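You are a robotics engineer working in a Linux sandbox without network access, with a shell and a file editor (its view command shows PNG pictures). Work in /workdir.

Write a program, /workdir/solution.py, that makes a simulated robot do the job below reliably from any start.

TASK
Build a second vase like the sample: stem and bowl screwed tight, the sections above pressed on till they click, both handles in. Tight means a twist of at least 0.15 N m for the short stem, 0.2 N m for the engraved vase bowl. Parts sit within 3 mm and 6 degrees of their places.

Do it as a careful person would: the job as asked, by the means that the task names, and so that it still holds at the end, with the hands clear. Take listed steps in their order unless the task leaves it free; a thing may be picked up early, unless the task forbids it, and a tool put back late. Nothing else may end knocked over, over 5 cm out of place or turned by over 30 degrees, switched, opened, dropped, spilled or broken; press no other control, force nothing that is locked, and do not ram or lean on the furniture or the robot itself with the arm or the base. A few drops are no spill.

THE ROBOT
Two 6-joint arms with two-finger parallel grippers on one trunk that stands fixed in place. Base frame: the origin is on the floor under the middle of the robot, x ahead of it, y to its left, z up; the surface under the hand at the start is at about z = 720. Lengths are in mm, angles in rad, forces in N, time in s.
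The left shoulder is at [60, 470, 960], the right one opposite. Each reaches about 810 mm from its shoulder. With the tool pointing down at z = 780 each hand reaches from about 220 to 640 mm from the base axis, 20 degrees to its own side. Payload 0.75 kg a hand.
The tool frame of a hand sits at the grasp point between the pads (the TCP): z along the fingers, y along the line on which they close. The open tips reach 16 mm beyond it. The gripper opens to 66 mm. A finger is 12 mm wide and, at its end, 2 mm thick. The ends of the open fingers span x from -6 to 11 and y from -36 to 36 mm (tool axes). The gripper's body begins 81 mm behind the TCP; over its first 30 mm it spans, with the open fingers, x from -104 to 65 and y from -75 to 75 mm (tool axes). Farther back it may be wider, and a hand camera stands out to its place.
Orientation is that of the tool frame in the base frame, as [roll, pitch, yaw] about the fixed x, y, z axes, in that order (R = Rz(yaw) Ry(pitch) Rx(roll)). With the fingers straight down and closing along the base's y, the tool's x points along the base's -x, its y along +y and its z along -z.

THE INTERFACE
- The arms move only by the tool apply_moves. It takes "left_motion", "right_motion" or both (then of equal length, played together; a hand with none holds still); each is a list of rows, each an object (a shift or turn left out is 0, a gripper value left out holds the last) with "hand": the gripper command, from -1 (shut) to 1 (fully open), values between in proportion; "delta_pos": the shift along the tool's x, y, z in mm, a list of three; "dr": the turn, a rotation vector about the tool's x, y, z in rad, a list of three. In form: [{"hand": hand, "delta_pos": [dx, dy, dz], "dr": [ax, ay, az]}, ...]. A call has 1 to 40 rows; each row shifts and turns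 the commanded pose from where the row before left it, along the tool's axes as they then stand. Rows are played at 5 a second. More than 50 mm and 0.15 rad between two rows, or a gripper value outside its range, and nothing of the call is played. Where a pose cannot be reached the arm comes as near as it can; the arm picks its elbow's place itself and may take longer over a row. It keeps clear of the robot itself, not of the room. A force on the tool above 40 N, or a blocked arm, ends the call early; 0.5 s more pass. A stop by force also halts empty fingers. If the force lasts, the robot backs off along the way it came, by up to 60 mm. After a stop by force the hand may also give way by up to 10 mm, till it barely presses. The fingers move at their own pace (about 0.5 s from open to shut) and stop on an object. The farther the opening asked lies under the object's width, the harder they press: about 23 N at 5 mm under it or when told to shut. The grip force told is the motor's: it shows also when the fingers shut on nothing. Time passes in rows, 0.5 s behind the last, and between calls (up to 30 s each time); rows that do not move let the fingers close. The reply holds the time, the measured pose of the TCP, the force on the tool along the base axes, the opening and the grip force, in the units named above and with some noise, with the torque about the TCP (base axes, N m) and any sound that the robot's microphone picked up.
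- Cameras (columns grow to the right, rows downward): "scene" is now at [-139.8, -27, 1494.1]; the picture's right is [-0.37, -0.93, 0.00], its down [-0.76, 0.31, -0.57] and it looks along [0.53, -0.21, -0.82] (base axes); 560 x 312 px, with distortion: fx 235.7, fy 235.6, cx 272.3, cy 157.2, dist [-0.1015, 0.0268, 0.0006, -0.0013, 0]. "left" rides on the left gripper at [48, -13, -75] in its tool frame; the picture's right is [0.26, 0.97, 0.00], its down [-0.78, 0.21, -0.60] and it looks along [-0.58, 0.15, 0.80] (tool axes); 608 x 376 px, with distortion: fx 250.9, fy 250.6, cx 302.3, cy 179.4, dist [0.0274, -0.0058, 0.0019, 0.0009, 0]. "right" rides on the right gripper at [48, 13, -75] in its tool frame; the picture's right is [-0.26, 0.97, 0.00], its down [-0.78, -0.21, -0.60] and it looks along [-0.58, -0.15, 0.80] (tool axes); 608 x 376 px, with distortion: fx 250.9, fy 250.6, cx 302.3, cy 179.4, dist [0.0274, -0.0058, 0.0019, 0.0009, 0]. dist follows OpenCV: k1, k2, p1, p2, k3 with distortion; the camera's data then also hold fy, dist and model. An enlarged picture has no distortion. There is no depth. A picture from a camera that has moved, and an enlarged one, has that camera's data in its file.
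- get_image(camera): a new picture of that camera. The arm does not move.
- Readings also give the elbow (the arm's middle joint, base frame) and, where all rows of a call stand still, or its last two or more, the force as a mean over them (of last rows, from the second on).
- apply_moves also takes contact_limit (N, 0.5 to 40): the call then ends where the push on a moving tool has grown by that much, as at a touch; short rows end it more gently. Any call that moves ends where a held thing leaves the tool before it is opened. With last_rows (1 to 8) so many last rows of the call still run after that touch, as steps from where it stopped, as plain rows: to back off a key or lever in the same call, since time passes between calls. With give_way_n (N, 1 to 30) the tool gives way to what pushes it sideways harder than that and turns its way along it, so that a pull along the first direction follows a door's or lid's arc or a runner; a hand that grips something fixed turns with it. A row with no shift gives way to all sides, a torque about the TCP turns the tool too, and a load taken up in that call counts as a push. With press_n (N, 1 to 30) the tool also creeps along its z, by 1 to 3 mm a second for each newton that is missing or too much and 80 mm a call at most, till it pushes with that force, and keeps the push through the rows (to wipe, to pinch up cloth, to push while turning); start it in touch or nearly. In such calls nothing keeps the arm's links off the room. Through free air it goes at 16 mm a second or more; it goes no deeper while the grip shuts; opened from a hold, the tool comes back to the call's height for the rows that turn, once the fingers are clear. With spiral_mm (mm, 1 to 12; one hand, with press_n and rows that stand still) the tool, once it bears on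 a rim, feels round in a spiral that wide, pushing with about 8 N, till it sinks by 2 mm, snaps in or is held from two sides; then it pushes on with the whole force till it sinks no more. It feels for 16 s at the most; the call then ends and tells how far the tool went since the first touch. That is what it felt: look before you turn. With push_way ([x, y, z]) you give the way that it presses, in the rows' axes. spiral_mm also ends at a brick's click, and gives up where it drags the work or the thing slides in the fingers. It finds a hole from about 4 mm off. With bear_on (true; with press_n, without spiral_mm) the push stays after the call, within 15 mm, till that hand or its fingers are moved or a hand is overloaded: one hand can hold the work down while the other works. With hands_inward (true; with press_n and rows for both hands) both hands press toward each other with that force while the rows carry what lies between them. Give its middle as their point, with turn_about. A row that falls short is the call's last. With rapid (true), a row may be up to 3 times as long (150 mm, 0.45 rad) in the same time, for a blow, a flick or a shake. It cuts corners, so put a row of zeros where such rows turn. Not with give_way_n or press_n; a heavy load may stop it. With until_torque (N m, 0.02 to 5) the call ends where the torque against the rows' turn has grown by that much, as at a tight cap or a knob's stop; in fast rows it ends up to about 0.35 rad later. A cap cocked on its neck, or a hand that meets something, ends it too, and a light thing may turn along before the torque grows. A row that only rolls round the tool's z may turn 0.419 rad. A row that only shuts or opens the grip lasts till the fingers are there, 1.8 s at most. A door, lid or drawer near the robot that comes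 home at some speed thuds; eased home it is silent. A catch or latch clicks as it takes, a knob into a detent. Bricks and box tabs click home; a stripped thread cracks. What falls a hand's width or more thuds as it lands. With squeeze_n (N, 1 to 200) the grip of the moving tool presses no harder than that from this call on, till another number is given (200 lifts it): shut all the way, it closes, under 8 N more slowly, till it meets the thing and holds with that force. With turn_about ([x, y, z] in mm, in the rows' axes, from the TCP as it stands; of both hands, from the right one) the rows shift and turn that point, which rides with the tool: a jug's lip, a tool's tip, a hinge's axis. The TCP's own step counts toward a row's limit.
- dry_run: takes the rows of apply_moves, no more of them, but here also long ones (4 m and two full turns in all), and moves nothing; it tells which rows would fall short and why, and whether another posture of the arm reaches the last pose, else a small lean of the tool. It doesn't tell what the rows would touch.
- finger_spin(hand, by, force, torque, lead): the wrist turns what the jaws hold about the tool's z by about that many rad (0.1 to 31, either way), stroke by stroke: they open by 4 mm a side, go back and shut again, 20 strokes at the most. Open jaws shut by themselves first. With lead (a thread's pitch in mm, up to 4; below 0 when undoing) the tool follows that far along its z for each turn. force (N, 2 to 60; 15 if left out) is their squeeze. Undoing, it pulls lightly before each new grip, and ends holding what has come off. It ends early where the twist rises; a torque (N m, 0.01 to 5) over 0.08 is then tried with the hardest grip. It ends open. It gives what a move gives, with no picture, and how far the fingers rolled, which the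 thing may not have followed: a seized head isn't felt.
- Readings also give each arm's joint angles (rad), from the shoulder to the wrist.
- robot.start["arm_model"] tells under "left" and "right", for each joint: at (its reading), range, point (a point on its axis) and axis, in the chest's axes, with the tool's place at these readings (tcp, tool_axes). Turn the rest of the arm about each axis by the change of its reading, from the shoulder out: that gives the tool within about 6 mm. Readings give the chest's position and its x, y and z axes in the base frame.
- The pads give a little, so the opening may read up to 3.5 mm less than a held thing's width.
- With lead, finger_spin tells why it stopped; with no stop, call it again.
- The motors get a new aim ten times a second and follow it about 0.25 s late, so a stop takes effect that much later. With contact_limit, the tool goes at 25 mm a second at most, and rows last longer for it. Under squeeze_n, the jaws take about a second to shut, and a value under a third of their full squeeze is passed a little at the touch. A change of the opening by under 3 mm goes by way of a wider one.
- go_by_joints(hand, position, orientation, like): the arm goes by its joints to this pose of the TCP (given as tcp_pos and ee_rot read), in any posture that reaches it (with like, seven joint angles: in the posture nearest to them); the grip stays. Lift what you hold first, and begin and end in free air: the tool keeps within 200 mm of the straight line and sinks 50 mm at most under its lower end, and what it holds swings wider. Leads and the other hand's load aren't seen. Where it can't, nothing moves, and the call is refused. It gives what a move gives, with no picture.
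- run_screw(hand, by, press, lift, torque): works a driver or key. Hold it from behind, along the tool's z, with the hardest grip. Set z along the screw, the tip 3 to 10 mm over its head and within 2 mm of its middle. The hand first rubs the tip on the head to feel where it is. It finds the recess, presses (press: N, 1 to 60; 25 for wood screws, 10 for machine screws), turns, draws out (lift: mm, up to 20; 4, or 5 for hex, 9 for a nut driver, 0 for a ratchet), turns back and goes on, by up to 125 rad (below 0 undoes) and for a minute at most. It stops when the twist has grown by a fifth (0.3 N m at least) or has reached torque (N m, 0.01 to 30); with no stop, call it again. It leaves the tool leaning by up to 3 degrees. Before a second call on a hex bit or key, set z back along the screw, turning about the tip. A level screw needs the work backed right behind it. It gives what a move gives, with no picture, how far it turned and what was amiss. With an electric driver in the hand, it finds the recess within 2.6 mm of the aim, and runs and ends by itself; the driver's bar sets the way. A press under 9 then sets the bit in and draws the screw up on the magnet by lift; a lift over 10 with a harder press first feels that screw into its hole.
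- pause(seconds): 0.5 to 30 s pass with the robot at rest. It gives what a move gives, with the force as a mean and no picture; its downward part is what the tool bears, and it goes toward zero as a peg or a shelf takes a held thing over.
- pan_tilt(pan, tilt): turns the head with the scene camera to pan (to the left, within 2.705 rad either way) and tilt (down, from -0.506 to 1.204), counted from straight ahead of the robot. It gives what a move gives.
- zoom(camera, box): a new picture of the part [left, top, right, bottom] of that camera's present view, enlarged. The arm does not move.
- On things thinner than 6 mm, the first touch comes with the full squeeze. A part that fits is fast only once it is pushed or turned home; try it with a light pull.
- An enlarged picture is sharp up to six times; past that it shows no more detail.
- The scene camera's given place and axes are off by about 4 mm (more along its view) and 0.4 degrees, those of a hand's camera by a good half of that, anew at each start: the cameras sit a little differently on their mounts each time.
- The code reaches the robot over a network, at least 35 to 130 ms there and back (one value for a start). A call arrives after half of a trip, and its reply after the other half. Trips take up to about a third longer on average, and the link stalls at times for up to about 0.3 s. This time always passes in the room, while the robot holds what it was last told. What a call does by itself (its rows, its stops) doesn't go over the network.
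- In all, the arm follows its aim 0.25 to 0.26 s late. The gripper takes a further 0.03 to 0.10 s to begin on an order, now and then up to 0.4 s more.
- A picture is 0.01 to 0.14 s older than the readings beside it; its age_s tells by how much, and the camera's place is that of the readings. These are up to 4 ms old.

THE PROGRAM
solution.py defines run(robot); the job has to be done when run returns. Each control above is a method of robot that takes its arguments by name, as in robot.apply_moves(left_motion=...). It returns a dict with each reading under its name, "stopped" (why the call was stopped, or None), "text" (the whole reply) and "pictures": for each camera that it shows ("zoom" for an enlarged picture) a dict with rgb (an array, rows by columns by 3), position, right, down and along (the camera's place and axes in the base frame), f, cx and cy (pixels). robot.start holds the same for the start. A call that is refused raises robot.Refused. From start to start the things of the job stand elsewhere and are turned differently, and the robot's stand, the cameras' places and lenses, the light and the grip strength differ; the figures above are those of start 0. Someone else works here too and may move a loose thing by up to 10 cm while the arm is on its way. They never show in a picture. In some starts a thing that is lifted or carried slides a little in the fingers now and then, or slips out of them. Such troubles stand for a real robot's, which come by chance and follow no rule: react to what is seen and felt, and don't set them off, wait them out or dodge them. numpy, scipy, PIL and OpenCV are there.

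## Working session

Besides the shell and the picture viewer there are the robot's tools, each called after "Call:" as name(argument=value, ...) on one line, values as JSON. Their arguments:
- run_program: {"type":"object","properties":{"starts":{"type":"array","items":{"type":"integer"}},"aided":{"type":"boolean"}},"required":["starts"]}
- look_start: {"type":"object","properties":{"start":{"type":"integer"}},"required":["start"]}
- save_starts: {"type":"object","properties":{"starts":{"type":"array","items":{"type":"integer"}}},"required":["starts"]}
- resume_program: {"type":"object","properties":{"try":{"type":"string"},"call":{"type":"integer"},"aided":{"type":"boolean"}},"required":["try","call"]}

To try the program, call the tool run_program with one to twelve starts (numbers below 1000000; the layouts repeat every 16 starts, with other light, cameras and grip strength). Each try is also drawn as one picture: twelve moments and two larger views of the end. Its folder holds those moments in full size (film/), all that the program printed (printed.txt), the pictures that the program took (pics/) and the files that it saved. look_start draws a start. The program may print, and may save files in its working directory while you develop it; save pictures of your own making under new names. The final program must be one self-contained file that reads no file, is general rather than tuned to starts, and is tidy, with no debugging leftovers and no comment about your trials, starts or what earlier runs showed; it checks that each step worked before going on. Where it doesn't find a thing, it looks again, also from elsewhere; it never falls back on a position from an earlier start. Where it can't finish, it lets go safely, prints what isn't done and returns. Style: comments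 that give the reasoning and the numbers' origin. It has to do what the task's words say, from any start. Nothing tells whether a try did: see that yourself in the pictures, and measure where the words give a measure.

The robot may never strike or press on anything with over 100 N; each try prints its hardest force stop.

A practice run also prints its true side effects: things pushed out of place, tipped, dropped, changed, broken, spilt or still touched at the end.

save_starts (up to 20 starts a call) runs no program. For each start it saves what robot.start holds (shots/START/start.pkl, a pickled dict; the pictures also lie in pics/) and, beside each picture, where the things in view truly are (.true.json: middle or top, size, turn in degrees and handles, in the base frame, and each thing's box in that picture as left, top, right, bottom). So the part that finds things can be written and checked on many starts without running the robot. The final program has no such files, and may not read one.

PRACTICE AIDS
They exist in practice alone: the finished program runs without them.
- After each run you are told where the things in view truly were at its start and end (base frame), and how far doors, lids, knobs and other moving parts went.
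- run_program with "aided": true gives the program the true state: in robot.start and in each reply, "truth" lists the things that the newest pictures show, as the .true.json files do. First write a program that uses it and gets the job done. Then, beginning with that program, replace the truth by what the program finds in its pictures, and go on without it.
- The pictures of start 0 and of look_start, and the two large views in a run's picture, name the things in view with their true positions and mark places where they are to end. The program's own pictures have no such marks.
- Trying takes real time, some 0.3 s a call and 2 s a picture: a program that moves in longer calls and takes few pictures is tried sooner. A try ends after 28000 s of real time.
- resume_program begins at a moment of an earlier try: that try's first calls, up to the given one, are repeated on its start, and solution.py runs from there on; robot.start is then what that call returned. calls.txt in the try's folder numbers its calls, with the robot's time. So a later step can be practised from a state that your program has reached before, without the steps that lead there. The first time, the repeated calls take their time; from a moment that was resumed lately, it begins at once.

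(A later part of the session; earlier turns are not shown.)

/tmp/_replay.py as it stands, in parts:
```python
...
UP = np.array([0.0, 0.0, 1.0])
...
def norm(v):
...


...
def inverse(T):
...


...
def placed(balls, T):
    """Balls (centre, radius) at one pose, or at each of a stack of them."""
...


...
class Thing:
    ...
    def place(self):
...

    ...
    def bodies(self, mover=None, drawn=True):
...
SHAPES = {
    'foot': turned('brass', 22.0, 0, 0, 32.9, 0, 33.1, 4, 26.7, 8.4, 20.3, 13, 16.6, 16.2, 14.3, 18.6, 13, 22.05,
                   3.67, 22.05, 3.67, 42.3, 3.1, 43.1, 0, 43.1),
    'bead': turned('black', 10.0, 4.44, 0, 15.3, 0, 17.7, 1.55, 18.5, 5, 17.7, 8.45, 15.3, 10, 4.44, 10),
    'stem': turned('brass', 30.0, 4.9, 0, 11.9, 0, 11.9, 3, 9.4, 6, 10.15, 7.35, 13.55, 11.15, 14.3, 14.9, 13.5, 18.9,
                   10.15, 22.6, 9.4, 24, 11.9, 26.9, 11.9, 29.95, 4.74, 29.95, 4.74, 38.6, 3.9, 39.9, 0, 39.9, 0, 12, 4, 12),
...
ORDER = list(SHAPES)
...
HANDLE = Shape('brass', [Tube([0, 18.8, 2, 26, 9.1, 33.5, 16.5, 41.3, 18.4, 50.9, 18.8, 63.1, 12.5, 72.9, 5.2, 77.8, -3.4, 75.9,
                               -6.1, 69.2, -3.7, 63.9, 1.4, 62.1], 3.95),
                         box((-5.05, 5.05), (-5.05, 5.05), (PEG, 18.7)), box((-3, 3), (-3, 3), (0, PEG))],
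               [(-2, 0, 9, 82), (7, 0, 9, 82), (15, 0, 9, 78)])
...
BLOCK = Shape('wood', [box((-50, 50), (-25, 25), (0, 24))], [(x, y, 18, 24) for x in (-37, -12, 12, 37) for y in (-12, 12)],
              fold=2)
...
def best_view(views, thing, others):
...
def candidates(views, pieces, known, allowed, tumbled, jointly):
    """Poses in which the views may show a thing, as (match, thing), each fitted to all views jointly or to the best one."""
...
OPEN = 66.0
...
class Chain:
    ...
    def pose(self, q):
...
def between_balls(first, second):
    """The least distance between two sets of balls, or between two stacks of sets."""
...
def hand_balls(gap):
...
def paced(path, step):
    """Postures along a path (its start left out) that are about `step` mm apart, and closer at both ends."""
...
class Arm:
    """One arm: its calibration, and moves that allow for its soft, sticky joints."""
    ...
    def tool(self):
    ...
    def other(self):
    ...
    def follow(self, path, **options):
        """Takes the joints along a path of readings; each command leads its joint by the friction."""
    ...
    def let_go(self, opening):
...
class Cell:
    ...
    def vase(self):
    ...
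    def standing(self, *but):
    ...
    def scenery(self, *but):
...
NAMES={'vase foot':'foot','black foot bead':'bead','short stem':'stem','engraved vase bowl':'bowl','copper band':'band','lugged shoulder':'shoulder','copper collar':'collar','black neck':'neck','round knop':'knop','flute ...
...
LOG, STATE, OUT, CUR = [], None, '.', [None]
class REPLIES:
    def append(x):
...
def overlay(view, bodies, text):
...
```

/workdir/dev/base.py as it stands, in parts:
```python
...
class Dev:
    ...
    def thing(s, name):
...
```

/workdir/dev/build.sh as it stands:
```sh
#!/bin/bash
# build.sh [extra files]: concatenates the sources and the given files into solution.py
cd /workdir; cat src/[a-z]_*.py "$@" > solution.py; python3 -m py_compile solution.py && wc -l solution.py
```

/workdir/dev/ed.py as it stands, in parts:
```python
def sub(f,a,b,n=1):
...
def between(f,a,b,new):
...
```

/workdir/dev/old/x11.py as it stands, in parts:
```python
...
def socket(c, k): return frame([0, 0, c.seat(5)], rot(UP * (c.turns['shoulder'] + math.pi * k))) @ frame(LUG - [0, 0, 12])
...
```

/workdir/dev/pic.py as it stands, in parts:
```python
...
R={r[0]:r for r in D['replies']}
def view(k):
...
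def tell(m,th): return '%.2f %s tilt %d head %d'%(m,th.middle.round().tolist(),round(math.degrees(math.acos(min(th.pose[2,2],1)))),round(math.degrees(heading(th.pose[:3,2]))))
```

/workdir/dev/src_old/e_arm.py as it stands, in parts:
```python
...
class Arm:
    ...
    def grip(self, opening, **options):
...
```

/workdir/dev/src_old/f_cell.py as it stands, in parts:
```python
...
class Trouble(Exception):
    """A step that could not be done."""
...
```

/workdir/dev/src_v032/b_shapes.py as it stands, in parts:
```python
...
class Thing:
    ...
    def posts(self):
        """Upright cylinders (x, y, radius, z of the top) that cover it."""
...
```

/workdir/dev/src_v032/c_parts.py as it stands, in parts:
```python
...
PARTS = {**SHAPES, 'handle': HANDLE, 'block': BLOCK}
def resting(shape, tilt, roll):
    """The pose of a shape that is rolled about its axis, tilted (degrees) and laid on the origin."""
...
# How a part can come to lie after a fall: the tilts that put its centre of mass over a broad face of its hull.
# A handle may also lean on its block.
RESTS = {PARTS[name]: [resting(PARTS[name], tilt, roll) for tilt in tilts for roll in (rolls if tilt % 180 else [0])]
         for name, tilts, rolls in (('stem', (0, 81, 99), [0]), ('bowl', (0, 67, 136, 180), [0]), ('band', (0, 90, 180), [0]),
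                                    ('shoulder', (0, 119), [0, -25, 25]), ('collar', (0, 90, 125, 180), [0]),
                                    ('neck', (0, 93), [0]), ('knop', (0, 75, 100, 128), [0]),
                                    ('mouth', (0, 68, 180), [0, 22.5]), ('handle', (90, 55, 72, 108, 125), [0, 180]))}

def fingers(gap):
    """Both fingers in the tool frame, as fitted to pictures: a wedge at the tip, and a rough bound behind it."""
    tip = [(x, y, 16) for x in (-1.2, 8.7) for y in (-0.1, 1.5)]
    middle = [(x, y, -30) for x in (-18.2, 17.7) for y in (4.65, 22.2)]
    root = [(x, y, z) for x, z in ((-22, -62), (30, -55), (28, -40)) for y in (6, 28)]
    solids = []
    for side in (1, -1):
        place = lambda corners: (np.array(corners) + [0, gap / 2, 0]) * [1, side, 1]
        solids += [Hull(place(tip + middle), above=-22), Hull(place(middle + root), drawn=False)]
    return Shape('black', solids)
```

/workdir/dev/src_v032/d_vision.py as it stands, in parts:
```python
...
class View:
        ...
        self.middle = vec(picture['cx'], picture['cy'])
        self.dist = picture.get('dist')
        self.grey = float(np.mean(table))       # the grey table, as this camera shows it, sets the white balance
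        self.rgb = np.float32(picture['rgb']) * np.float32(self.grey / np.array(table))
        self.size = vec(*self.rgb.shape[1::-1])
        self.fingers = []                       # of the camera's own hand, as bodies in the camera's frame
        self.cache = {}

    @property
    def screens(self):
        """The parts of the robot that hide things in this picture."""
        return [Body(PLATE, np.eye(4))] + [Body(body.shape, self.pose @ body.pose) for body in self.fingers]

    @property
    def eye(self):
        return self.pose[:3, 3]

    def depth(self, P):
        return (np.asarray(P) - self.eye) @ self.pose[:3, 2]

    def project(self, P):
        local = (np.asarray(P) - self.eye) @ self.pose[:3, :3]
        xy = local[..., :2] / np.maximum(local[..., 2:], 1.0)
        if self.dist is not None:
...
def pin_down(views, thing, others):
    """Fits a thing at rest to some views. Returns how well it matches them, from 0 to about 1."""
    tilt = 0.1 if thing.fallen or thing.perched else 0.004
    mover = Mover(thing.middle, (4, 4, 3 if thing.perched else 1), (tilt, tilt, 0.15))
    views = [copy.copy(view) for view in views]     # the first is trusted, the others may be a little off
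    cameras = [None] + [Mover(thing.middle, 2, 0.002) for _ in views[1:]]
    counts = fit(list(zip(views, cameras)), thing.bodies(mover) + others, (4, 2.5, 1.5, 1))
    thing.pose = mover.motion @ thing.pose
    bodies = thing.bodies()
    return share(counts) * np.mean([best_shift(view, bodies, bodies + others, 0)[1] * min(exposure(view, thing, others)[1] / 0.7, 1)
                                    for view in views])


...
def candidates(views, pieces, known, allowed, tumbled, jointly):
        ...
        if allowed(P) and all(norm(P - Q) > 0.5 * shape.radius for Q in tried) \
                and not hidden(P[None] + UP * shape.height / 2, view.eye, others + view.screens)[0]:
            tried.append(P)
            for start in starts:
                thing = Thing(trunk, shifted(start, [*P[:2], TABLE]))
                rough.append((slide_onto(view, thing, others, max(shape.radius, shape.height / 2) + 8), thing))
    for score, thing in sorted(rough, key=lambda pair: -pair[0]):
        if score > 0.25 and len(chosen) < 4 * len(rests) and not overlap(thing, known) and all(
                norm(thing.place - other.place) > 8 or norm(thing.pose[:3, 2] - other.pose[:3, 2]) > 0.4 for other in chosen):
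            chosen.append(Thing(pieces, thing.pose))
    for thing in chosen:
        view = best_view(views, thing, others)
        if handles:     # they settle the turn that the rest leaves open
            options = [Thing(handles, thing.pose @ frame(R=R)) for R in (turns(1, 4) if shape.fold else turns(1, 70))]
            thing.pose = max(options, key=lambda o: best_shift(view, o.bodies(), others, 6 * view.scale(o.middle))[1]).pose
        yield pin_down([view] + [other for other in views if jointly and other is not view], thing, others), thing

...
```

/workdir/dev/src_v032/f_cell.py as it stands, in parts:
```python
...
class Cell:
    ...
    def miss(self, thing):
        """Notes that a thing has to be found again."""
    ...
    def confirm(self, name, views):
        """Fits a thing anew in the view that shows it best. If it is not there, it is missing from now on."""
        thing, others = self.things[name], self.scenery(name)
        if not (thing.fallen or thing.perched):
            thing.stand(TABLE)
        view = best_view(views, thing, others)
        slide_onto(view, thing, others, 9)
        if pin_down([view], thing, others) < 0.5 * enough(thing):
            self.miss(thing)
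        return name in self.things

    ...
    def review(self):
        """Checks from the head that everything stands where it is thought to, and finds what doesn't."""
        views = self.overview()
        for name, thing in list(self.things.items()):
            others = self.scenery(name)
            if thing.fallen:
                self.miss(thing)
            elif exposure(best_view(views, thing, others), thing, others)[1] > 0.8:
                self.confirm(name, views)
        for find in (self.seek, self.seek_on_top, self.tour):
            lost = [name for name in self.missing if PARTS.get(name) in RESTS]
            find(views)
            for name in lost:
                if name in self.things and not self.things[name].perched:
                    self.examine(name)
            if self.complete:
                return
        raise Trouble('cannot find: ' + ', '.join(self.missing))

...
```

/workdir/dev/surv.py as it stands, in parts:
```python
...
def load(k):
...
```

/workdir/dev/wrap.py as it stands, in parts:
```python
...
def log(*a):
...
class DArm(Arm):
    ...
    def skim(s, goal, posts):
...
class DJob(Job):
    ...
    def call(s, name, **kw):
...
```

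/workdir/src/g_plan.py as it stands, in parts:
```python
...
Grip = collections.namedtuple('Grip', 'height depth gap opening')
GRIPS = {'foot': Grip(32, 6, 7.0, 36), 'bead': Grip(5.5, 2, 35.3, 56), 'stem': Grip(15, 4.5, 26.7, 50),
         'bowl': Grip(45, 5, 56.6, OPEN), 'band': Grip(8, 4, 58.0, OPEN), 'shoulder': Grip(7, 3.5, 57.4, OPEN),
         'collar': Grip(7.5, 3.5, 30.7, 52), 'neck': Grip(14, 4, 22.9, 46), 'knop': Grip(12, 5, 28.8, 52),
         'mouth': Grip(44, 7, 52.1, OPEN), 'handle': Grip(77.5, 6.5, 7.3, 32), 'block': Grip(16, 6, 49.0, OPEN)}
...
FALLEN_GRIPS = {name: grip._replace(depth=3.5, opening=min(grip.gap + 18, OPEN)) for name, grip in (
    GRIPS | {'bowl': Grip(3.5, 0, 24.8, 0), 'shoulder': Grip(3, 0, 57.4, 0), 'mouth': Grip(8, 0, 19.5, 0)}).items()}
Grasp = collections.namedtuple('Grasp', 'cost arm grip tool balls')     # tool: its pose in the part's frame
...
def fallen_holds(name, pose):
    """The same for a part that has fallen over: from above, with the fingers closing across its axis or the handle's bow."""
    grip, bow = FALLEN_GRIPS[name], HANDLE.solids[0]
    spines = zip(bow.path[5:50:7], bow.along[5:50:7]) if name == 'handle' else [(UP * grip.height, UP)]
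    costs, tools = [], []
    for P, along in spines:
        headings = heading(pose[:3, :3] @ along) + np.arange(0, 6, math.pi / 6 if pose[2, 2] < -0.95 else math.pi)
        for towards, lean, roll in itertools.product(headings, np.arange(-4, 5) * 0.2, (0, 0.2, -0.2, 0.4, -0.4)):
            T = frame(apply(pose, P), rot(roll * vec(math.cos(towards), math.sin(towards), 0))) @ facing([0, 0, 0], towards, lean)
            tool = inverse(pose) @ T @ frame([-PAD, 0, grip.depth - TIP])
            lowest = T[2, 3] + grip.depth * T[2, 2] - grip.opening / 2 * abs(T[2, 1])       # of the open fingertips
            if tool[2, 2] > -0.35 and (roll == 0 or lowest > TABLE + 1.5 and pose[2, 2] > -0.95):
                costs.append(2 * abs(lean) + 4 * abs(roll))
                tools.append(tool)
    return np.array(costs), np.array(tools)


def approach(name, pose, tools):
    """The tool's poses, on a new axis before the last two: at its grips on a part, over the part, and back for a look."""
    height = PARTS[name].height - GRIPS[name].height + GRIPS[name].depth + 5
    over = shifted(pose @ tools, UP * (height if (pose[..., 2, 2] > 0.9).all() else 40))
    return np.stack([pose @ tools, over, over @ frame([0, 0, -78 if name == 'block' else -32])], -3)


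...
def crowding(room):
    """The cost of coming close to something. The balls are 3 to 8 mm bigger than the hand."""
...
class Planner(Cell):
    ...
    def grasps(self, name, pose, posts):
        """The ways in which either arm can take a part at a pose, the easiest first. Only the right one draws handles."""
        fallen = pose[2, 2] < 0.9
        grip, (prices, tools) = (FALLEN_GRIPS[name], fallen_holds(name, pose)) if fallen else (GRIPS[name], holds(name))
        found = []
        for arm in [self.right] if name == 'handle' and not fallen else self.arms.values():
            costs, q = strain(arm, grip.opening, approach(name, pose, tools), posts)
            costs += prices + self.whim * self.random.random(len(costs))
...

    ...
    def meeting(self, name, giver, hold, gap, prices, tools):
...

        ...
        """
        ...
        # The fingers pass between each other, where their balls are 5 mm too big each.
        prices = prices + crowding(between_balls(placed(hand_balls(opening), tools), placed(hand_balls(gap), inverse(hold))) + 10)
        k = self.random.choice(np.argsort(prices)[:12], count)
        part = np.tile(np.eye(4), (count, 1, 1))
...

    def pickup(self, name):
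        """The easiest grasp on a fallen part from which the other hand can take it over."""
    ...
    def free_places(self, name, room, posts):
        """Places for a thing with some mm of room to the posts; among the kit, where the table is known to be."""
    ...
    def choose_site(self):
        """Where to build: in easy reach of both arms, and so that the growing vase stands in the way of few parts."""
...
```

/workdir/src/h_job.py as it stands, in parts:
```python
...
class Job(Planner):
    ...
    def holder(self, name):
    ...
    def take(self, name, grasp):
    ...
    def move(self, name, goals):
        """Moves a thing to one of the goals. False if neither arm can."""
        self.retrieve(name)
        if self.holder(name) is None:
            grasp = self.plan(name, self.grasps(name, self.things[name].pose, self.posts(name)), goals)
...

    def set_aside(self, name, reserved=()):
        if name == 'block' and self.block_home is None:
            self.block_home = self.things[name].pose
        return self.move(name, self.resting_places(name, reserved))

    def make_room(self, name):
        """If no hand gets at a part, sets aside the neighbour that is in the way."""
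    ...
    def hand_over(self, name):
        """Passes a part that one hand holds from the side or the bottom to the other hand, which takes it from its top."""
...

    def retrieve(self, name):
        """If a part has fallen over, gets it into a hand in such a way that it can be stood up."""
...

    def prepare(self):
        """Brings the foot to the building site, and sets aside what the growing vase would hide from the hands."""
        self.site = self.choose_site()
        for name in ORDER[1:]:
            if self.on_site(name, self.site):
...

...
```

```bash
cd /workdir/dev; python3 - <<'E'
from ed import *
# handle: below the curl; level closing
sub('src/g_plan.py', """    spines = zip(bow.path[5:50:7], bow.along[5:50:7]) if name == 'handle' else [(UP * grip.height, UP)]""",
"""    spines = zip(bow.path[5:37:5], bow.along[5:37:5]) if name == 'handle' else [(UP * grip.height, UP)]     # short of its curl""")
sub('src/g_plan.py', "costs.append(2 * abs(lean) + 4 * abs(roll))", "costs.append(2 * abs(lean))")
sub('src/g_plan.py', """        found = []
        for arm in [self.right] if""", """        prices, found = prices + 5 * np.abs(tools[:, :3, 1] @ pose[2, :3]), []      # the fingers had better close level
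        for arm in [self.right] if""")
sub('src/g_plan.py', """    GRIPS | {'bowl': Grip(3.5, 0, 24.8, 0), 'shoulder': Grip(3, 0, 57.4, 0), 'mouth': Grip(8, 0, 19.5, 0)}).items()}""",
"""    GRIPS | {'bowl': Grip(3.5, 0, 24.8, 0), 'shoulder': Grip(3, 0, 57.4, 0), 'neck': Grip(9, 0, 23.4, 0),
             'mouth': Grip(8, 0, 19.5, 0)}).items()}""")
sub('src/g_plan.py', """        prices = prices + crowding(between_balls(placed(hand_balls(opening), tools), placed(hand_balls(gap), inverse(hold))) + 10)
""", """        shutting = np.vstack([hand_balls(width) for width in np.linspace(opening, GRIPS[name].gap, 3)])
        prices = prices + crowding(between_balls(placed(shutting, tools), placed(hand_balls(gap), inverse(hold))) + 10)
""")
# rests
sub('src/c_parts.py', """# A handle may also lean on its block.""", """# Flat rings may also lean on a neighbour, and a handle on its block.""")
between('src/c_parts.py', "         for name, tilts, rolls in (('stem'", "\n\n\ndef fingers", """         for name, tilts, rolls in (('foot', (0, 127), [0]), ('bead', (0, 20), [0]), ('stem', (0, 81, 99), [0]),
                                    ('bowl', (0, 67, 136, 180), [0]), ('band', (0, 17, 90, 163, 180), [0]),
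                                    ('shoulder', (0, 119), [0, -25, 25]), ('collar', (0, 25, 90, 125, 180), [0]),
                                    ('neck', (0, 93), [0]), ('knop', (0, 75, 100, 128), [0]),
                                    ('mouth', (0, 68, 180), [0, 22.5]), ('handle', (90, 55, 72, 108, 125), [0, 180]))}""")
sub('src/b_shapes.py', """    @property
    def fallen(self):
        return self.pose[2, 2] < 0.9
""", """    @property
    def tilted(self):
        return self.pose[2, 2] < 0.99

    @property
    def fallen(self):
        return self.pose[2, 2] < 0.85
""")
sub('src/d_vision.py', "tilt = 0.1 if thing.fallen or thing.perched else 0.004", "tilt = 0.1 if thing.tilted or thing.perched else 0.004")
sub('src/d_vision.py', "norm(thing.pose[:3, 2] - other.pose[:3, 2]) > 0.4", "norm(thing.pose[:3, 2] - other.pose[:3, 2]) > 0.25")
sub('src/f_cell.py', "if not (thing.fallen or thing.perched):", "if not (thing.tilted or thing.perched):")
sub('src/f_cell.py', """            if thing.fallen:
                self.miss(thing)""", """            if thing.tilted and not thing.perched:
                self.miss(thing)""")
sub('src/f_cell.py', "lost = [name for name in self.missing if PARTS.get(name) in RESTS]", "lost = [name for name, pieces in self.missing.items() if len(pieces) == 1 and pieces[0][0] in RESTS]")
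sub('src/g_plan.py', "fallen = pose[2, 2] < 0.9", "fallen = pose[2, 2] < 0.85")
sub('src/g_plan.py', "(pose[..., 2, 2] > 0.9).all() else 40))", "(pose[..., 2, 2] > 0.99).all() else 40))")
# foot
sub('src/h_job.py', '''False if neither arm can."""
        self.retrieve(name)
''', '''False if neither arm can."""
''')
sub('src/h_job.py', """            self.block_home = self.things[name].pose
        return self.move""", """            self.block_home = self.things[name].pose
        self.retrieve(name)
        return self.move""")
between('src/h_job.py', "    def retrieve(self, name):", "    def prepare(self):", '''    def tip_up(self):
        """Takes the fallen foot by its stud and sets it on its rim, so steeply that it tips onto its base."""
        foot = self.vase
        places = sorted(self.free_places('foot', 25, self.posts('foot')), key=lambda P: norm(P - foot.place))[:60:4]
        if not self.move('foot', [(norm(P - foot.place) / 100 + tilt / 40, T @ resting(foot.shape, tilt, 0))
                                  for P in places for _, T in all_round(frame(P), 12) for tilt in (42, 55)]):
            raise Trouble('the foot cannot be stood up')
        self.review()

    def retrieve(self, name):
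        """If a part has fallen over, stands it up or gets it into a hand from its top."""
        arm = self.holder(name)
        if self.things[name].fallen if arm is None else arm.askew:
            self.make_room(name)
            if name == 'foot':
                return self.tip_up()
            if arm is None:
                self.take(name, self.pickup(name))
            self.hand_over(name)

''')
sub('src/h_job.py', """        self.site = self.choose_site()
""", """        self.retrieve('foot')
        self.site = self.choose_site()
""")
E
cd /workdir; cat dev/t28.py; cat dev/dry.py | head -80
```

```text
from dry import *
import copy
rng=np.random.default_rng(int(sys.argv[1]))
class HJob(IJob):
    def meeting(s,name,giver,*a):
        r=Job.meeting(s,name,giver,*a)
        if giver.held is not None: s.line.append('meet%.1f'%(r[0]))
        return r
    def watch(s,*a): return Job.watch(s,*a)
def clone(c):
    memo={id(v):v for v in [*PARTS.values(),SIGN,c.robot]}
    return copy.deepcopy(c,memo)
bad=total=0
for k in map(int,sys.argv[2:]):
    c=offline(k,HJob); 
    for what,step,*args in c.steps():
        name=args[0] if step.__name__=='add' else 'handle' if step.__name__=='add_handle' else None
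        if name and PARTS[name] in RESTS:
            shape=PARTS[name]; rests=[r for r in RESTS[shape] if r[2,2]<0.9]; rest=rests[rng.integers(len(rests))]
            d=clone(c); d.line=[]; t=time.time()
            if name=='handle':
                src=d.things['block'].place; d.things['block'].pieces.pop(); thing=Thing([(HANDLE,np.eye(4))],np.eye(4))
                for _ in range(2):
                    a=d.free_socket(d.right)[1]
                    if a>0.3: d.vase.pose=d.vase.pose@frame(R=rot(-UP*a))
            else:
                thing=d.things.pop(name); src=thing.place; d.vacated+=thing.posts()
            for _ in range(1000):
                P=src+(d.vase.place-src)*rng.uniform(0,1)+rng.normal(0,35,3); P[2]=TABLE; thing.pose=frame(P,rot(UP*rng.uniform(0,6.3)))@rest
                if P[0]>225 and distance(placed(shape.balls,thing.pose),c.posts(name)[2:]).min()>-3: break
            d.things[name]=thing
            for a in d.arms.values(): d.park(a)
            def logged():
                try: getattr(d,step.__name__)(*args)
                except Trouble as e: d.line.append('!![%s %s]'%(e,'<'.join(f.name for f in traceback.extract_tb(e.__traceback__)[::-1][:3]))); raise
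            keep=d.recover
            try:
                with contextlib.redirect_stdout(None): d.persist(lambda *a: logged(),*args)
            except Trouble: d.line.append('FAILED'); bad+=1
            total+=1
            line=[x for i,x in enumerate(d.line) if x not in d.line[:i] and not x.startswith('(^')]
            near=min(((distance(placed(shape.balls,frame(P)@rest),o.posts()).min(),n) for n,o in c.things.items() if n!=name))
            if any('!!' in x for x in line) or 'v' in os.environ: print(name,'tilt %.0f'%math.degrees(math.acos(rest[2,2])),'L%d'%k,P[:2].round(),'near',near[1],round(near[0]),' '.join(line)[:330],'| %.0fs'%(time.time()-t),flush=True)
        c.persist(step,*args)
print('failed',bad,'of',total)
# dry.py K...: runs the whole job on a layout with an ideal robot and ideal eyes
import os
os.environ['OMP_NUM_THREADS']=os.environ['OPENBLAS_NUM_THREADS']='1'
from off import *
import traceback
import layouts
G=Job.seize.__globals__
G['pin_down']=lambda view,thing,others: 1.0*(thing.place[2]<TABLE+5)
G['track']=lambda *a: (1.0,np.eye(4))
Job.disagreement=lambda *a: np.eye(4)
class IArm(Arm):
    def play(s,poses,opening=None,**o):
        c=s.cell; c.rows+=len(poses); c.calls+=1
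        for T in poses:
            s.command=T; q=s.chain.solve(T[None],[s.aim])[0]
            if np.isnan(q).any() or (q<s.chain.range[:,0]).any() or (q>s.chain.range[:,1]).any(): raise Trouble('short')
            s.aim=q
        s.q=s.aim.copy()
        if opening is not None: s.gap=opening
        if s.held is not None: s.held.pose=s.tool@s.hold
    def note_friction(s,*a): pass
    def skim(s,goal,posts):
        path=Arm.skim(s,goal,posts)
        if path is None: s.cell.line.append('(noskim)')
        else:
            z=(s.tool_at(path)@s.hold)[:,2,3]-TABLE
            if z.max()>max(z[0],z[-1])+5: s.cell.line.append('(^%.0f/%.0f)'%(z.max(),z[-1]))
        return path
    def close_on(s,thing,width,squeeze=0): s.gap=s.width=width; s.held=thing; s.carry(thing.pose)
    def press(s,force,rows=2): s.cell.heard='snap'; s.torque=vec(0,0,0.08+0.3*(force>15))
    def touch_down(s): s.shift(-UP*3)
class IJob(Job):
    def survey(s):
        s.rows=s.calls=0; s.line=[]
        for a in s.arms.values(): a.__class__=IArm; a.friction=np.zeros((6,2)); a.aim=a.q.copy(); a.command=a.chain.pose(a.q)
    def look(s,*a): return None
    def confirm(s,*a): return True
    def regard(s,arm): pass
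    def review(s):
        for a in s.arms.values(): s.park(a)
    def inspect(s): s.review()
    def observe(s,arm,joint,first=False):
        return arm.held.pose if arm.held is not None else max(s.vase.bodies(),key=lambda b:b.pose[2,3]).pose
    def lug_error(s): return 0.0
    def seize(s,name,g,*a):
        s.line.append('%s:%s%.2f/%.1f'%(name,g.arm.hand[0],lean(g.tool),g.cost) if g.cost>0.9 or g.arm is s.right or name=='foot' else name[:3]); Job.seize(s,name,g,*a)
    def put(s,name,goals): Job.put(s,name,goals); s.line.append('>%s'%s.things[name].place[:2].round().astype(int))
    def watch(s,arm,P,busy):
        q=arm.q; ok=Job.watch(s,arm,P,busy); eye=apply(arm.tool,arm.mount[:3,3])
        if norm(q-arm.q)>0.02 and (norm(eye-P)>310 or unit(eye-P)[2]>0.35): s.line.append('(w%.0f,%.2f)'%(norm(eye-P),unit(eye-P)[2]))
        return ok
    def turn_vase(s,a): s.line.append('turn%.1f'%a); Job.turn_vase(s,a)
def dry(k,jitter=None):
    c=offline(k,IJob); t=time.time()
    if jitter: jitter(c)
    for what,step,*args in c.steps():
        def logged(*a):
            try: return step(*a)
            except Trouble as e: c.line.append('!![%s: %s %s]'%(what,e,'<'.join(f.name for f in traceback.extract_tb(e.__traceback__)[::-1][:3]))); raise
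        try:
            with contextlib.redirect_stdout(None): c.persist(logged,*args)
        except Trouble: c.line.append('FAILED'); break
    print(k,' '.join(c.line),'| %.0fs cpu, %d calls %d rows'%(time.time()-t,c.calls,c.rows),flush=True); return c
if __name__=='__main__':
    for k in map(int,sys.argv[1:]): dry(k)
```

```bash
cd /workdir/dev; export OMP_NUM_THREADS=1 OPENBLAS_NUM_THREADS=1; sed -i "s/else 'handle' if step.__name__=='add_handle' else None/else 'handle' if step.__name__=='add_handle' else 'foot' if step.__name__=='prepare' else None/; s/rests=\[r for r in RESTS\[shape\] if r\[2,2\]<0.9\]/rests=[r for r in RESTS[shape] if r[2,2]<0.99]/; s/thing=d.things.pop(name); src=thing.place; d.vacated+=thing.posts()/thing=d.things[name]; src=thing.place.copy(); d.vacated+=thing.posts()/; s/P=src+(d.vase.place-src)/P=src+(c.vase.place-src)/" t28.py; (time python3 dry.py 0 1 2 3 4 5 6 7 8 9 10 11 12 13 14 15 > /tmp/a.txt 2>&1) 2>&1 | grep real & (timeout 560 python3 t28.py 5 0 3 6 9 12 15 > /tmp/b.txt 2>&1); wait; grep -E '!!|FAILED|Error' /tmp/a.txt | cut -c1-300; grep -o "handle:[^ ]*" /tmp/a.txt | tr '\n' ' '; echo; cat /tmp/b.txt
```

```text
real	5m25.259s
handle:r0.55/0.7 handle:r0.55/0.6 handle:r0.55/0.8 handle:r0.65/1.6 handle:r0.55/1.1 handle:r0.45/1.8 handle:r0.45/1.8 handle:r0.45/1.8 handle:r0.55/0.7 handle:r0.45/1.9 handle:r0.55/0.6 handle:r0.45/3.0 handle:r0.55/0.8 handle:r0.55/1.1 handle:r0.55/1.4 handle:r0.55/1.4 handle:r0.55/0.6 handle:r0.55/0.8 handle:r0.55/0.6 handle:r0.55/0.7 handle:r0.55/0.9 handle:r0.55/1.4 handle:r0.55/0.5 handle:r0.55/0.6 handle:r0.55/1.3 handle:r0.45/2.0 handle:r0.55/0.8 handle:r0.55/0.9 handle:r0.55/0.8 handle:r0.45/3.0 handle:r0.55/1.0 handle:r0.55/1.4 
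collar tilt 90 L0 [455. 117.] near foot 9 !![no hand gets at the collar make_room<retrieve<fetch] FAILED | 2s
mouth tilt 68 L0 [508. 164.] near foot 54 !![no hand gets at the mouth make_room<retrieve<fetch] FAILED | 0s
foot tilt 127 L3 [502. 138.] near band 15 !![the foot cannot be stood up tip_up<retrieve<prepare] FAILED | 3s
neck tilt 93 L3 [370.  93.] near foot 20 !![no hand gets at the neck make_room<retrieve<fetch] FAILED | 1s
knop tilt 100 L3 [319. 147.] near foot 3 !![no hand gets at the knop make_room<retrieve<fetch] FAILED | 1s
handle tilt 55 L15 [256. -57.] near foot 14 !![no hand gets at the handle make_room<add_handle<logged] FAILED | 3s
failed 6 of 72
```

```bash
cd /workdir; export OMP_NUM_THREADS=1 OPENBLAS_NUM_THREADS=1; awk '$1>=443 && $1<=480' runs/032_start0/log.txt | grep -v confirm | cut -c1-150 | head; awk '$1>=52 && $1<=90' runs/032_start36/log.txt | grep -v confirm | cut -c1-250 | head -8; cat dev/t33.py; grep -n zoom runs/032_start0/calls.txt | awk -F: '$1>=443 && $1<=500' | cut -d' ' -f1 | tr '\n' ' '; grep -nE "zoom|get_im" runs/032_start36/calls.txt | awk -F: '$1>=52 && $1<=90' | cut -d' ' -f1 | tr '\n' ' '
```

```text
 443  921  TROUBLE dropped on purpose _dropping < add < logged
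 443  921  RECOVER
 452  936    seek found [] missing ['band']
 452  936    on top set() match -0.00
 455  952    seek found [] missing ['band']
 457  961    seek found [] missing ['band']
 461  980    seek found [] missing ['band']
 465  999    seek found [] missing ['band']
 469 1016    seek found [] missing ['band']
 471 1022    seek found [] missing ['band']
  52  160  TROUBLE the right arm stopped: stopped in row 19 (right hand): the held thing left the tool; the commanded pose is now the measured one play < send < follow < travel < go < put
  52  160  RECOVER
  61  172    seek found [] missing ['foot']
  61  172    on top set() match 0.03
  64  186    seek found [] missing ['foot']
  66  194    seek found [] missing ['foot']
  70  212    seek found [] missing ['foot']
  75  233    seek found [] missing ['foot']
import sys; sys.argv=['x','031_start15','13']
exec(open('/workdir/dev/pic.py').read())
blk=job.things['block']; print(blk.place, blk.pose[:3,0])
T=[t for t in R[661][2]['truth'] if 'handle' in t['name']]; print([(t['centre'],t['yaw'],t['tilt']) for t in T])
blk.pieces=[blk.pieces[0]]+[p for p in blk.pieces[1:] if any(norm((blk.pose@p[1])[:2,3]-t['centre'][:2])<15 and t['tilt']<10 and t['name']!='handle block' for t in T)]
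others=job.scenery()
for ks in ([657,658,659,660,661,662],[665],[667]):
    vs=[view(k) for k in ks]
    c=sorted(candidates(vs,[(HANDLE,np.eye(4))],job.standing(),job.searched,True,False),key=lambda m:-m[0])
    print(ks,[tell(*x) for x in c[:4]])
for k in (659,661,665,667,670,672): cv2.imwrite('/tmp/ov/%d.jpg'%k,overlay(view(k),[],str(k)))
447:447 448:448 449:449 450:450 451:451 452:452 497:497 499:499 56:56 57:57 58:58 59:59 60:60 61:61 64:64 66:66 70:70 75:75 77:77 80:80 83:83 86:86 88:88 
```

```bash
cd /workdir; export OMP_NUM_THREADS=1 OPENBLAS_NUM_THREADS=1; cat > dev/t40.py <<'E'
import sys,time; run,step,name=sys.argv[1:4]; groups=[[int(k) for k in g.split(',')] for g in sys.argv[4:]]; sys.argv=['x',run,step]
exec(open('/workdir/dev/pic.py').read())
th=job.things.pop(name)
T=[t for k in groups[0] for t in R[k][2].get('truth',[]) if NAMES.get(t['name'])==name]; print('truth',[(t['centre'],t['yaw'],t.get('tilt')) for t in T[:1]])
for i,ks in enumerate(groups):
    vs=[view(k) for k in ks]; t=time.time()
    c=sorted(candidates(vs,th.pieces,job.standing(),job.searched,True,False),key=lambda m:-m[0])
    print(ks,[tell(*x) for x in c[:4]],'%.0fs'%(time.time()-t))
    if c:
        v=best_view(vs,c[0][1],job.scenery()); cv2.imwrite(OUT+'/%s%d.jpg'%(name,i),overlay(v,c[0][1].bodies(),str(ks)))
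E
OV=/tmp/ov1 python3 dev/t40.py 032_start0 7 band 447,448,449,450,451,452 455 457 461 465 469 > /tmp/a.txt 2>&1 & OV=/tmp/ov2 python3 dev/t40.py 032_start36 1 foot 56,57,58,59,60,61 64 66 70 75 77 80 > /tmp/b.txt 2>&1; wait; cat /tmp/a.txt /tmp/b.txt; python3 dev/mont.py /tmp/ov1/band0.jpg /tmp/ov2/foot0.jpg -c 2
```

```text
truth [([521.0, -27.0, 738.0], 54.0, 14)]
[447, 448, 449, 450, 451, 452] ['0.85 [524.0, -29.0, 738.0] tilt 14 head -122', '0.85 [524.0, -29.0, 738.0] tilt 14 head -122', '0.80 [525.0, -29.0, 737.0] tilt 12 head -126', '0.40 [529.0, -29.0, 731.0] tilt 1 head -128'] 7s
[455] ['0.81 [523.0, -29.0, 738.0] tilt 14 head -124', '0.80 [523.0, -29.0, 738.0] tilt 14 head -124', '0.44 [524.0, -28.0, 734.0] tilt 170 head 48', '0.44 [524.0, -28.0, 734.0] tilt 169 head 50'] 3s
[457] [] 0s
[461] ['0.79 [522.0, -28.0, 739.0] tilt 14 head -125', '0.51 [522.0, -31.0, 741.0] tilt 12 head -84', '0.45 [517.0, -49.0, 752.0] tilt 92 head -102', '0.41 [517.0, -46.0, 748.0] tilt 90 head -116'] 2s
[465] ['0.79 [522.0, -30.0, 737.0] tilt 14 head -124', '0.48 [524.0, -28.0, 737.0] tilt 10 head -107', '0.41 [523.0, -28.0, 735.0] tilt 169 head 41', '0.38 [523.0, -24.0, 740.0] tilt 13 head -147'] 2s
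[469] [] 0s
truth [([490.0, -56.0, 736.0], 136.0, 127)]
[56, 57, 58, 59, 60, 61] ['0.75 [497.0, -55.0, 733.0] tilt 127 head -114', '0.48 [496.0, -55.0, 735.0] tilt 124 head -117', '0.25 [210.0, 119.0, 736.0] tilt 122 head 175', '0.22 [491.0, -56.0, 736.0] tilt 129 head -103'] 3s
[64] ['0.81 [498.0, -56.0, 734.0] tilt 125 head -112', '0.81 [498.0, -56.0, 734.0] tilt 125 head -112', '0.81 [498.0, -56.0, 734.0] tilt 125 head -112', '0.79 [497.0, -56.0, 733.0] tilt 128 head -114'] 1s
[66] ['0.08 [670.0, -45.0, 736.0] tilt 126 head 164', '0.08 [662.0, -38.0, 736.0] tilt 124 head 149', '0.07 [699.0, -56.0, 742.0] tilt 0 head -134', '0.06 [666.0, -31.0, 736.0] tilt 134 head 135'] 1s
[70] ['0.09 [359.0, -317.0, 736.0] tilt 126 head 109', '0.06 [321.0, -308.0, 735.0] tilt 134 head 46', '0.05 [342.0, -300.0, 736.0] tilt 117 head 28', '0.04 [339.0, -297.0, 735.0] tilt 125 head 143'] 2s
[75] ['0.75 [498.0, -56.0, 732.0] tilt 125 head -109', '0.75 [498.0, -56.0, 732.0] tilt 126 head -108', '0.75 [497.0, -56.0, 732.0] tilt 125 head -111', '0.65 [493.0, -52.0, 732.0] tilt 128 head -141'] 1s
[77] ['0.85 [496.0, -55.0, 733.0] tilt 129 head -119', '0.83 [501.0, -59.0, 735.0] tilt 117 head -94', '0.78 [506.0, -60.0, 735.0] tilt 115 head -74', '0.78 [510.0, -56.0, 736.0] tilt 121 head -63'] 1s
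[80] ['0.64 [497.0, -57.0, 733.0] tilt 130 head -113', '0.64 [497.0, -57.0, 733.0] tilt 130 head -113', '0.17 [540.0, 13.0, 735.0] tilt 128 head -131', '0.16 [519.0, -12.0, 735.0] tilt 130 head 58'] 1s
```

View /workdir/pics/m.png

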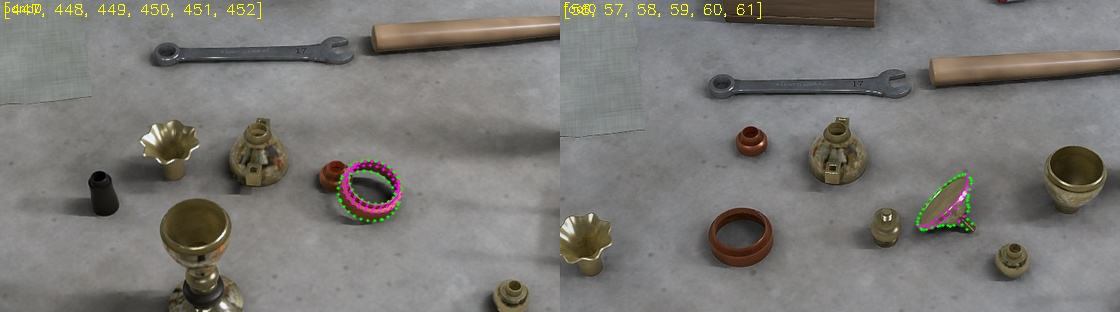

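```bash
cd /workdir/dev; python3 - <<'E'
from ed import *
sub('src/g_plan.py', """            if tool[2, 2] > -0.35 and (roll""", """            # Its top stays free for the other hand; the foot's stud is hidden from below.
            if -0.35 < tool[2, 2] < (0.3 if name == 'foot' else 1.1) and (roll""")
sub('src/h_job.py', "for tilt in (42, 55)]):", "for tilt in (42, 53, 62)]):")
E
cd /workdir; cp -r src dev/src_v034; cat > solution.py <<'E'
import time, os, socket
def run(robot):
    t = time.time()
    for k in range(6): robot.pause(seconds=5)
    print(socket.gethostname(), os.cpu_count(), time.strftime('%H:%M:%S', time.gmtime(t)), time.strftime('%H:%M:%S', time.gmtime()))
E
```

```text
(no output)
```

Call:
run_program(starts=[0], aided=true)

```text
start 0: the program ran to its end; ended at 33 s after 6 calls; force stops 0; side effects: none; picture: runs/034_start0/film.png
truly, at the start (base frame, mm): vase foot middle [467.0, -12.0, 741.0], turned -84.0 degrees; black foot bead middle [481.0, 95.0, 725.0], turned 109.0 degrees; scroll handle middle [519.0, -257.0, 773.0], turned -98.0 degrees; scroll handle middle [464.0, -249.0, 773.0], turned -98.0 degrees; short stem middle [477.0, -99.0, 740.0], turned 179.0 degrees; engraved vase bowl middle [626.0, -154.0, 748.0], turned -176.0 degrees; copper band middle [375.0, 28.0, 731.0], turned 85.0 degrees; lugged shoulder middle [562.0, 83.0, 745.0], turned 176.0 degrees; copper collar middle [543.0, 6.0, 730.0], turned 76.0 degrees; black neck middle [503.0, 227.0, 741.0], turned 90.0 degrees; round knop middle [406.0, -152.0, 734.0], turned 1.0 degrees; fluted mouth middle [548.0, 166.0, 743.0], turned -94.0 degrees; handle block middle [493.0, -246.0, 732.0], turned -8.0 degrees; sample vase middle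 [605.0, -315.0, 864.0], turned -90.0 degrees; sample sign middle [525.0, -335.0, 733.0], turned -90.0 degrees
truly, at the end (base frame, mm): vase foot middle [467.0, -12.0, 741.0], turned -84.0 degrees; black foot bead middle [481.0, 95.0, 725.0], turned 109.0 degrees; scroll handle middle [519.0, -257.0, 773.0], turned -98.0 degrees; scroll handle middle [464.0, -249.0, 773.0], turned -98.0 degrees; short stem middle [477.0, -99.0, 740.0], turned 179.0 degrees; engraved vase bowl middle [626.0, -154.0, 748.0], turned -176.0 degrees; copper band middle [375.0, 28.0, 731.0], turned 85.0 degrees; lugged shoulder middle [562.0, 83.0, 745.0], turned 176.0 degrees; copper collar middle [543.0, 6.0, 730.0], turned 76.0 degrees; black neck middle [503.0, 227.0, 741.0], turned 90.0 degrees; round knop middle [406.0, -152.0, 734.0], turned 1.0 degrees; fluted mouth middle [548.0, 166.0, 743.0], turned -94.0 degrees; handle block middle [493.0, -246.0, 732.0], turned -8.0 degrees; sample vase middle [605.0, -315.0, 864.0], turned -90.0 degrees; sample sign middle [525.0, -335.0, 733.0], turned -90.0 degrees
vm 2 08:23:38 08:24:02
```

Call:
run_program(starts=[1], aided=true)

```text
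start 1: the program ran to its end; ended at 33 s after 6 calls; force stops 0; side effects: none; picture: runs/035_start1/film.png
truly, at the start (base frame, mm): vase foot middle [375.0, -125.0, 741.0], turned 25.0 degrees; black foot bead middle [597.0, -67.0, 725.0], turned -107.0 degrees; scroll handle middle [436.0, -258.0, 773.0], turned -94.0 degrees; scroll handle middle [380.0, -254.0, 773.0], turned -94.0 degrees; short stem middle [462.0, 48.0, 740.0], turned -71.0 degrees; engraved vase bowl middle [562.0, -201.0, 748.0], turned 84.0 degrees; copper band middle [386.0, 24.0, 731.0], turned -52.0 degrees; lugged shoulder middle [405.0, 253.0, 745.0], turned 40.0 degrees; copper collar middle [531.0, 121.0, 730.0], turned 89.0 degrees; black neck middle [438.0, 173.0, 741.0], turned -13.0 degrees; round knop middle [358.0, -329.0, 734.0], turned -109.0 degrees; fluted mouth middle [481.0, -71.0, 743.0], turned 156.0 degrees; sample vase middle [555.0, -315.0, 864.0], turned -90.0 degrees; handle block middle [409.0, -249.0, 732.0], turned -4.0 degrees; sample sign middle [475.0, -335.0, 733.0], turned -90.0 degrees; spanner middle [670.0, 100.0, 725.0], turned -85.0 degrees
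truly, at the end (base frame, mm): vase foot middle [375.0, -125.0, 741.0], turned 25.0 degrees; black foot bead middle [597.0, -67.0, 725.0], turned -107.0 degrees; scroll handle middle [436.0, -258.0, 773.0], turned -94.0 degrees; scroll handle middle [380.0, -254.0, 773.0], turned -94.0 degrees; short stem middle [462.0, 48.0, 740.0], turned -71.0 degrees; engraved vase bowl middle [562.0, -201.0, 748.0], turned 84.0 degrees; copper band middle [386.0, 24.0, 731.0], turned -52.0 degrees; lugged shoulder middle [405.0, 253.0, 745.0], turned 40.0 degrees; copper collar middle [531.0, 121.0, 730.0], turned 89.0 degrees; black neck middle [438.0, 173.0, 741.0], turned -13.0 degrees; round knop middle [358.0, -329.0, 734.0], turned -109.0 degrees; fluted mouth middle [481.0, -71.0, 743.0], turned 156.0 degrees; sample vase middle [555.0, -315.0, 864.0], turned -90.0 degrees; handle block middle [409.0, -249.0, 732.0], turned -4.0 degrees; sample sign middle [475.0, -335.0, 733.0], turned -90.0 degrees; spanner middle [670.0, 100.0, 725.0], turned -85.0 degrees
vm 2 08:24:38 08:24:59
```

```bash
hostname
```

```text
bash: hostname: command not found
```

```bash
cd /workdir; python3 - <<'E'
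import pickle
for r in ('032_start33','032_start36','032_start42','031_start1'):
    print(r,pickle.load(open('runs/%s/replay.pkl'%r,'rb'))['start']['left_tcp_pos'])
E
df -h /workdir | tail -1; du -sh runs
```

```text
032_start33 [283.8, 57.0, 1048.7]
032_start36 [389.3, 147.4, 949.3]
032_start42 [380.1, 351.5, 1048.9]
031_start1 [337.8, 105.7, 1009.3]
/dev/vda        252G  6.4G   75G   8% /
4.7G	runs
```

```bash
cd /workdir; cat > dev/drops.py <<'E'

# ---- practice only: lets parts fall on purpose, somewhere along the way
_travel = Arm.travel
def _drops(s):
    if not hasattr(s, 'drops'):
        rng = s.chance = np.random.default_rng(int(10 * abs(sum(s.robot.start['left_tcp_pos']))))
        s.drops = [[12], [13], [13], [12, 13]][rng.integers(4)] + [0] * (rng.random() < 0.3) + [int(rng.integers(1, 10))] * (rng.random() < 0.6)
        s.drops = [k - 2 * (k > 9) for k in s.drops]; print('drops', s.drops)
    return s.drops
def _dropping(s, goal, posts, **k):
    c = s.cell; drops = _drops(c)
    if s.held is not None and s.held.shape is not BLOCK and not s.askew and 'foot' in c.things:
        n = 0 if s.held is c.vase else len(c.vase.pieces)
        if n in drops and (n == 0 or s.held.shape is (HANDLE if n > 9 else SHAPES[ORDER[n]])):
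            path = s.skim(goal, posts)
            if path is not None:
                drops.remove(n); path = paced(path, 18); thing = s.held
                s.follow(path[:max(int(len(path) * c.chance.uniform(0.25, 0.85)), 2)])
                log(' DROP', n, thing.place.round(), 'vase', c.vase.place.round()); s.let_go(OPEN); c.miss(thing); c.call('pause', seconds=2)
                raise Trouble('dropped on purpose')
    return _travel(s, goal, posts, **k)
Arm.travel = _dropping
E
dev/build.sh dev/wrap.py dev/drops.py
```

```text
2746 solution.py
```

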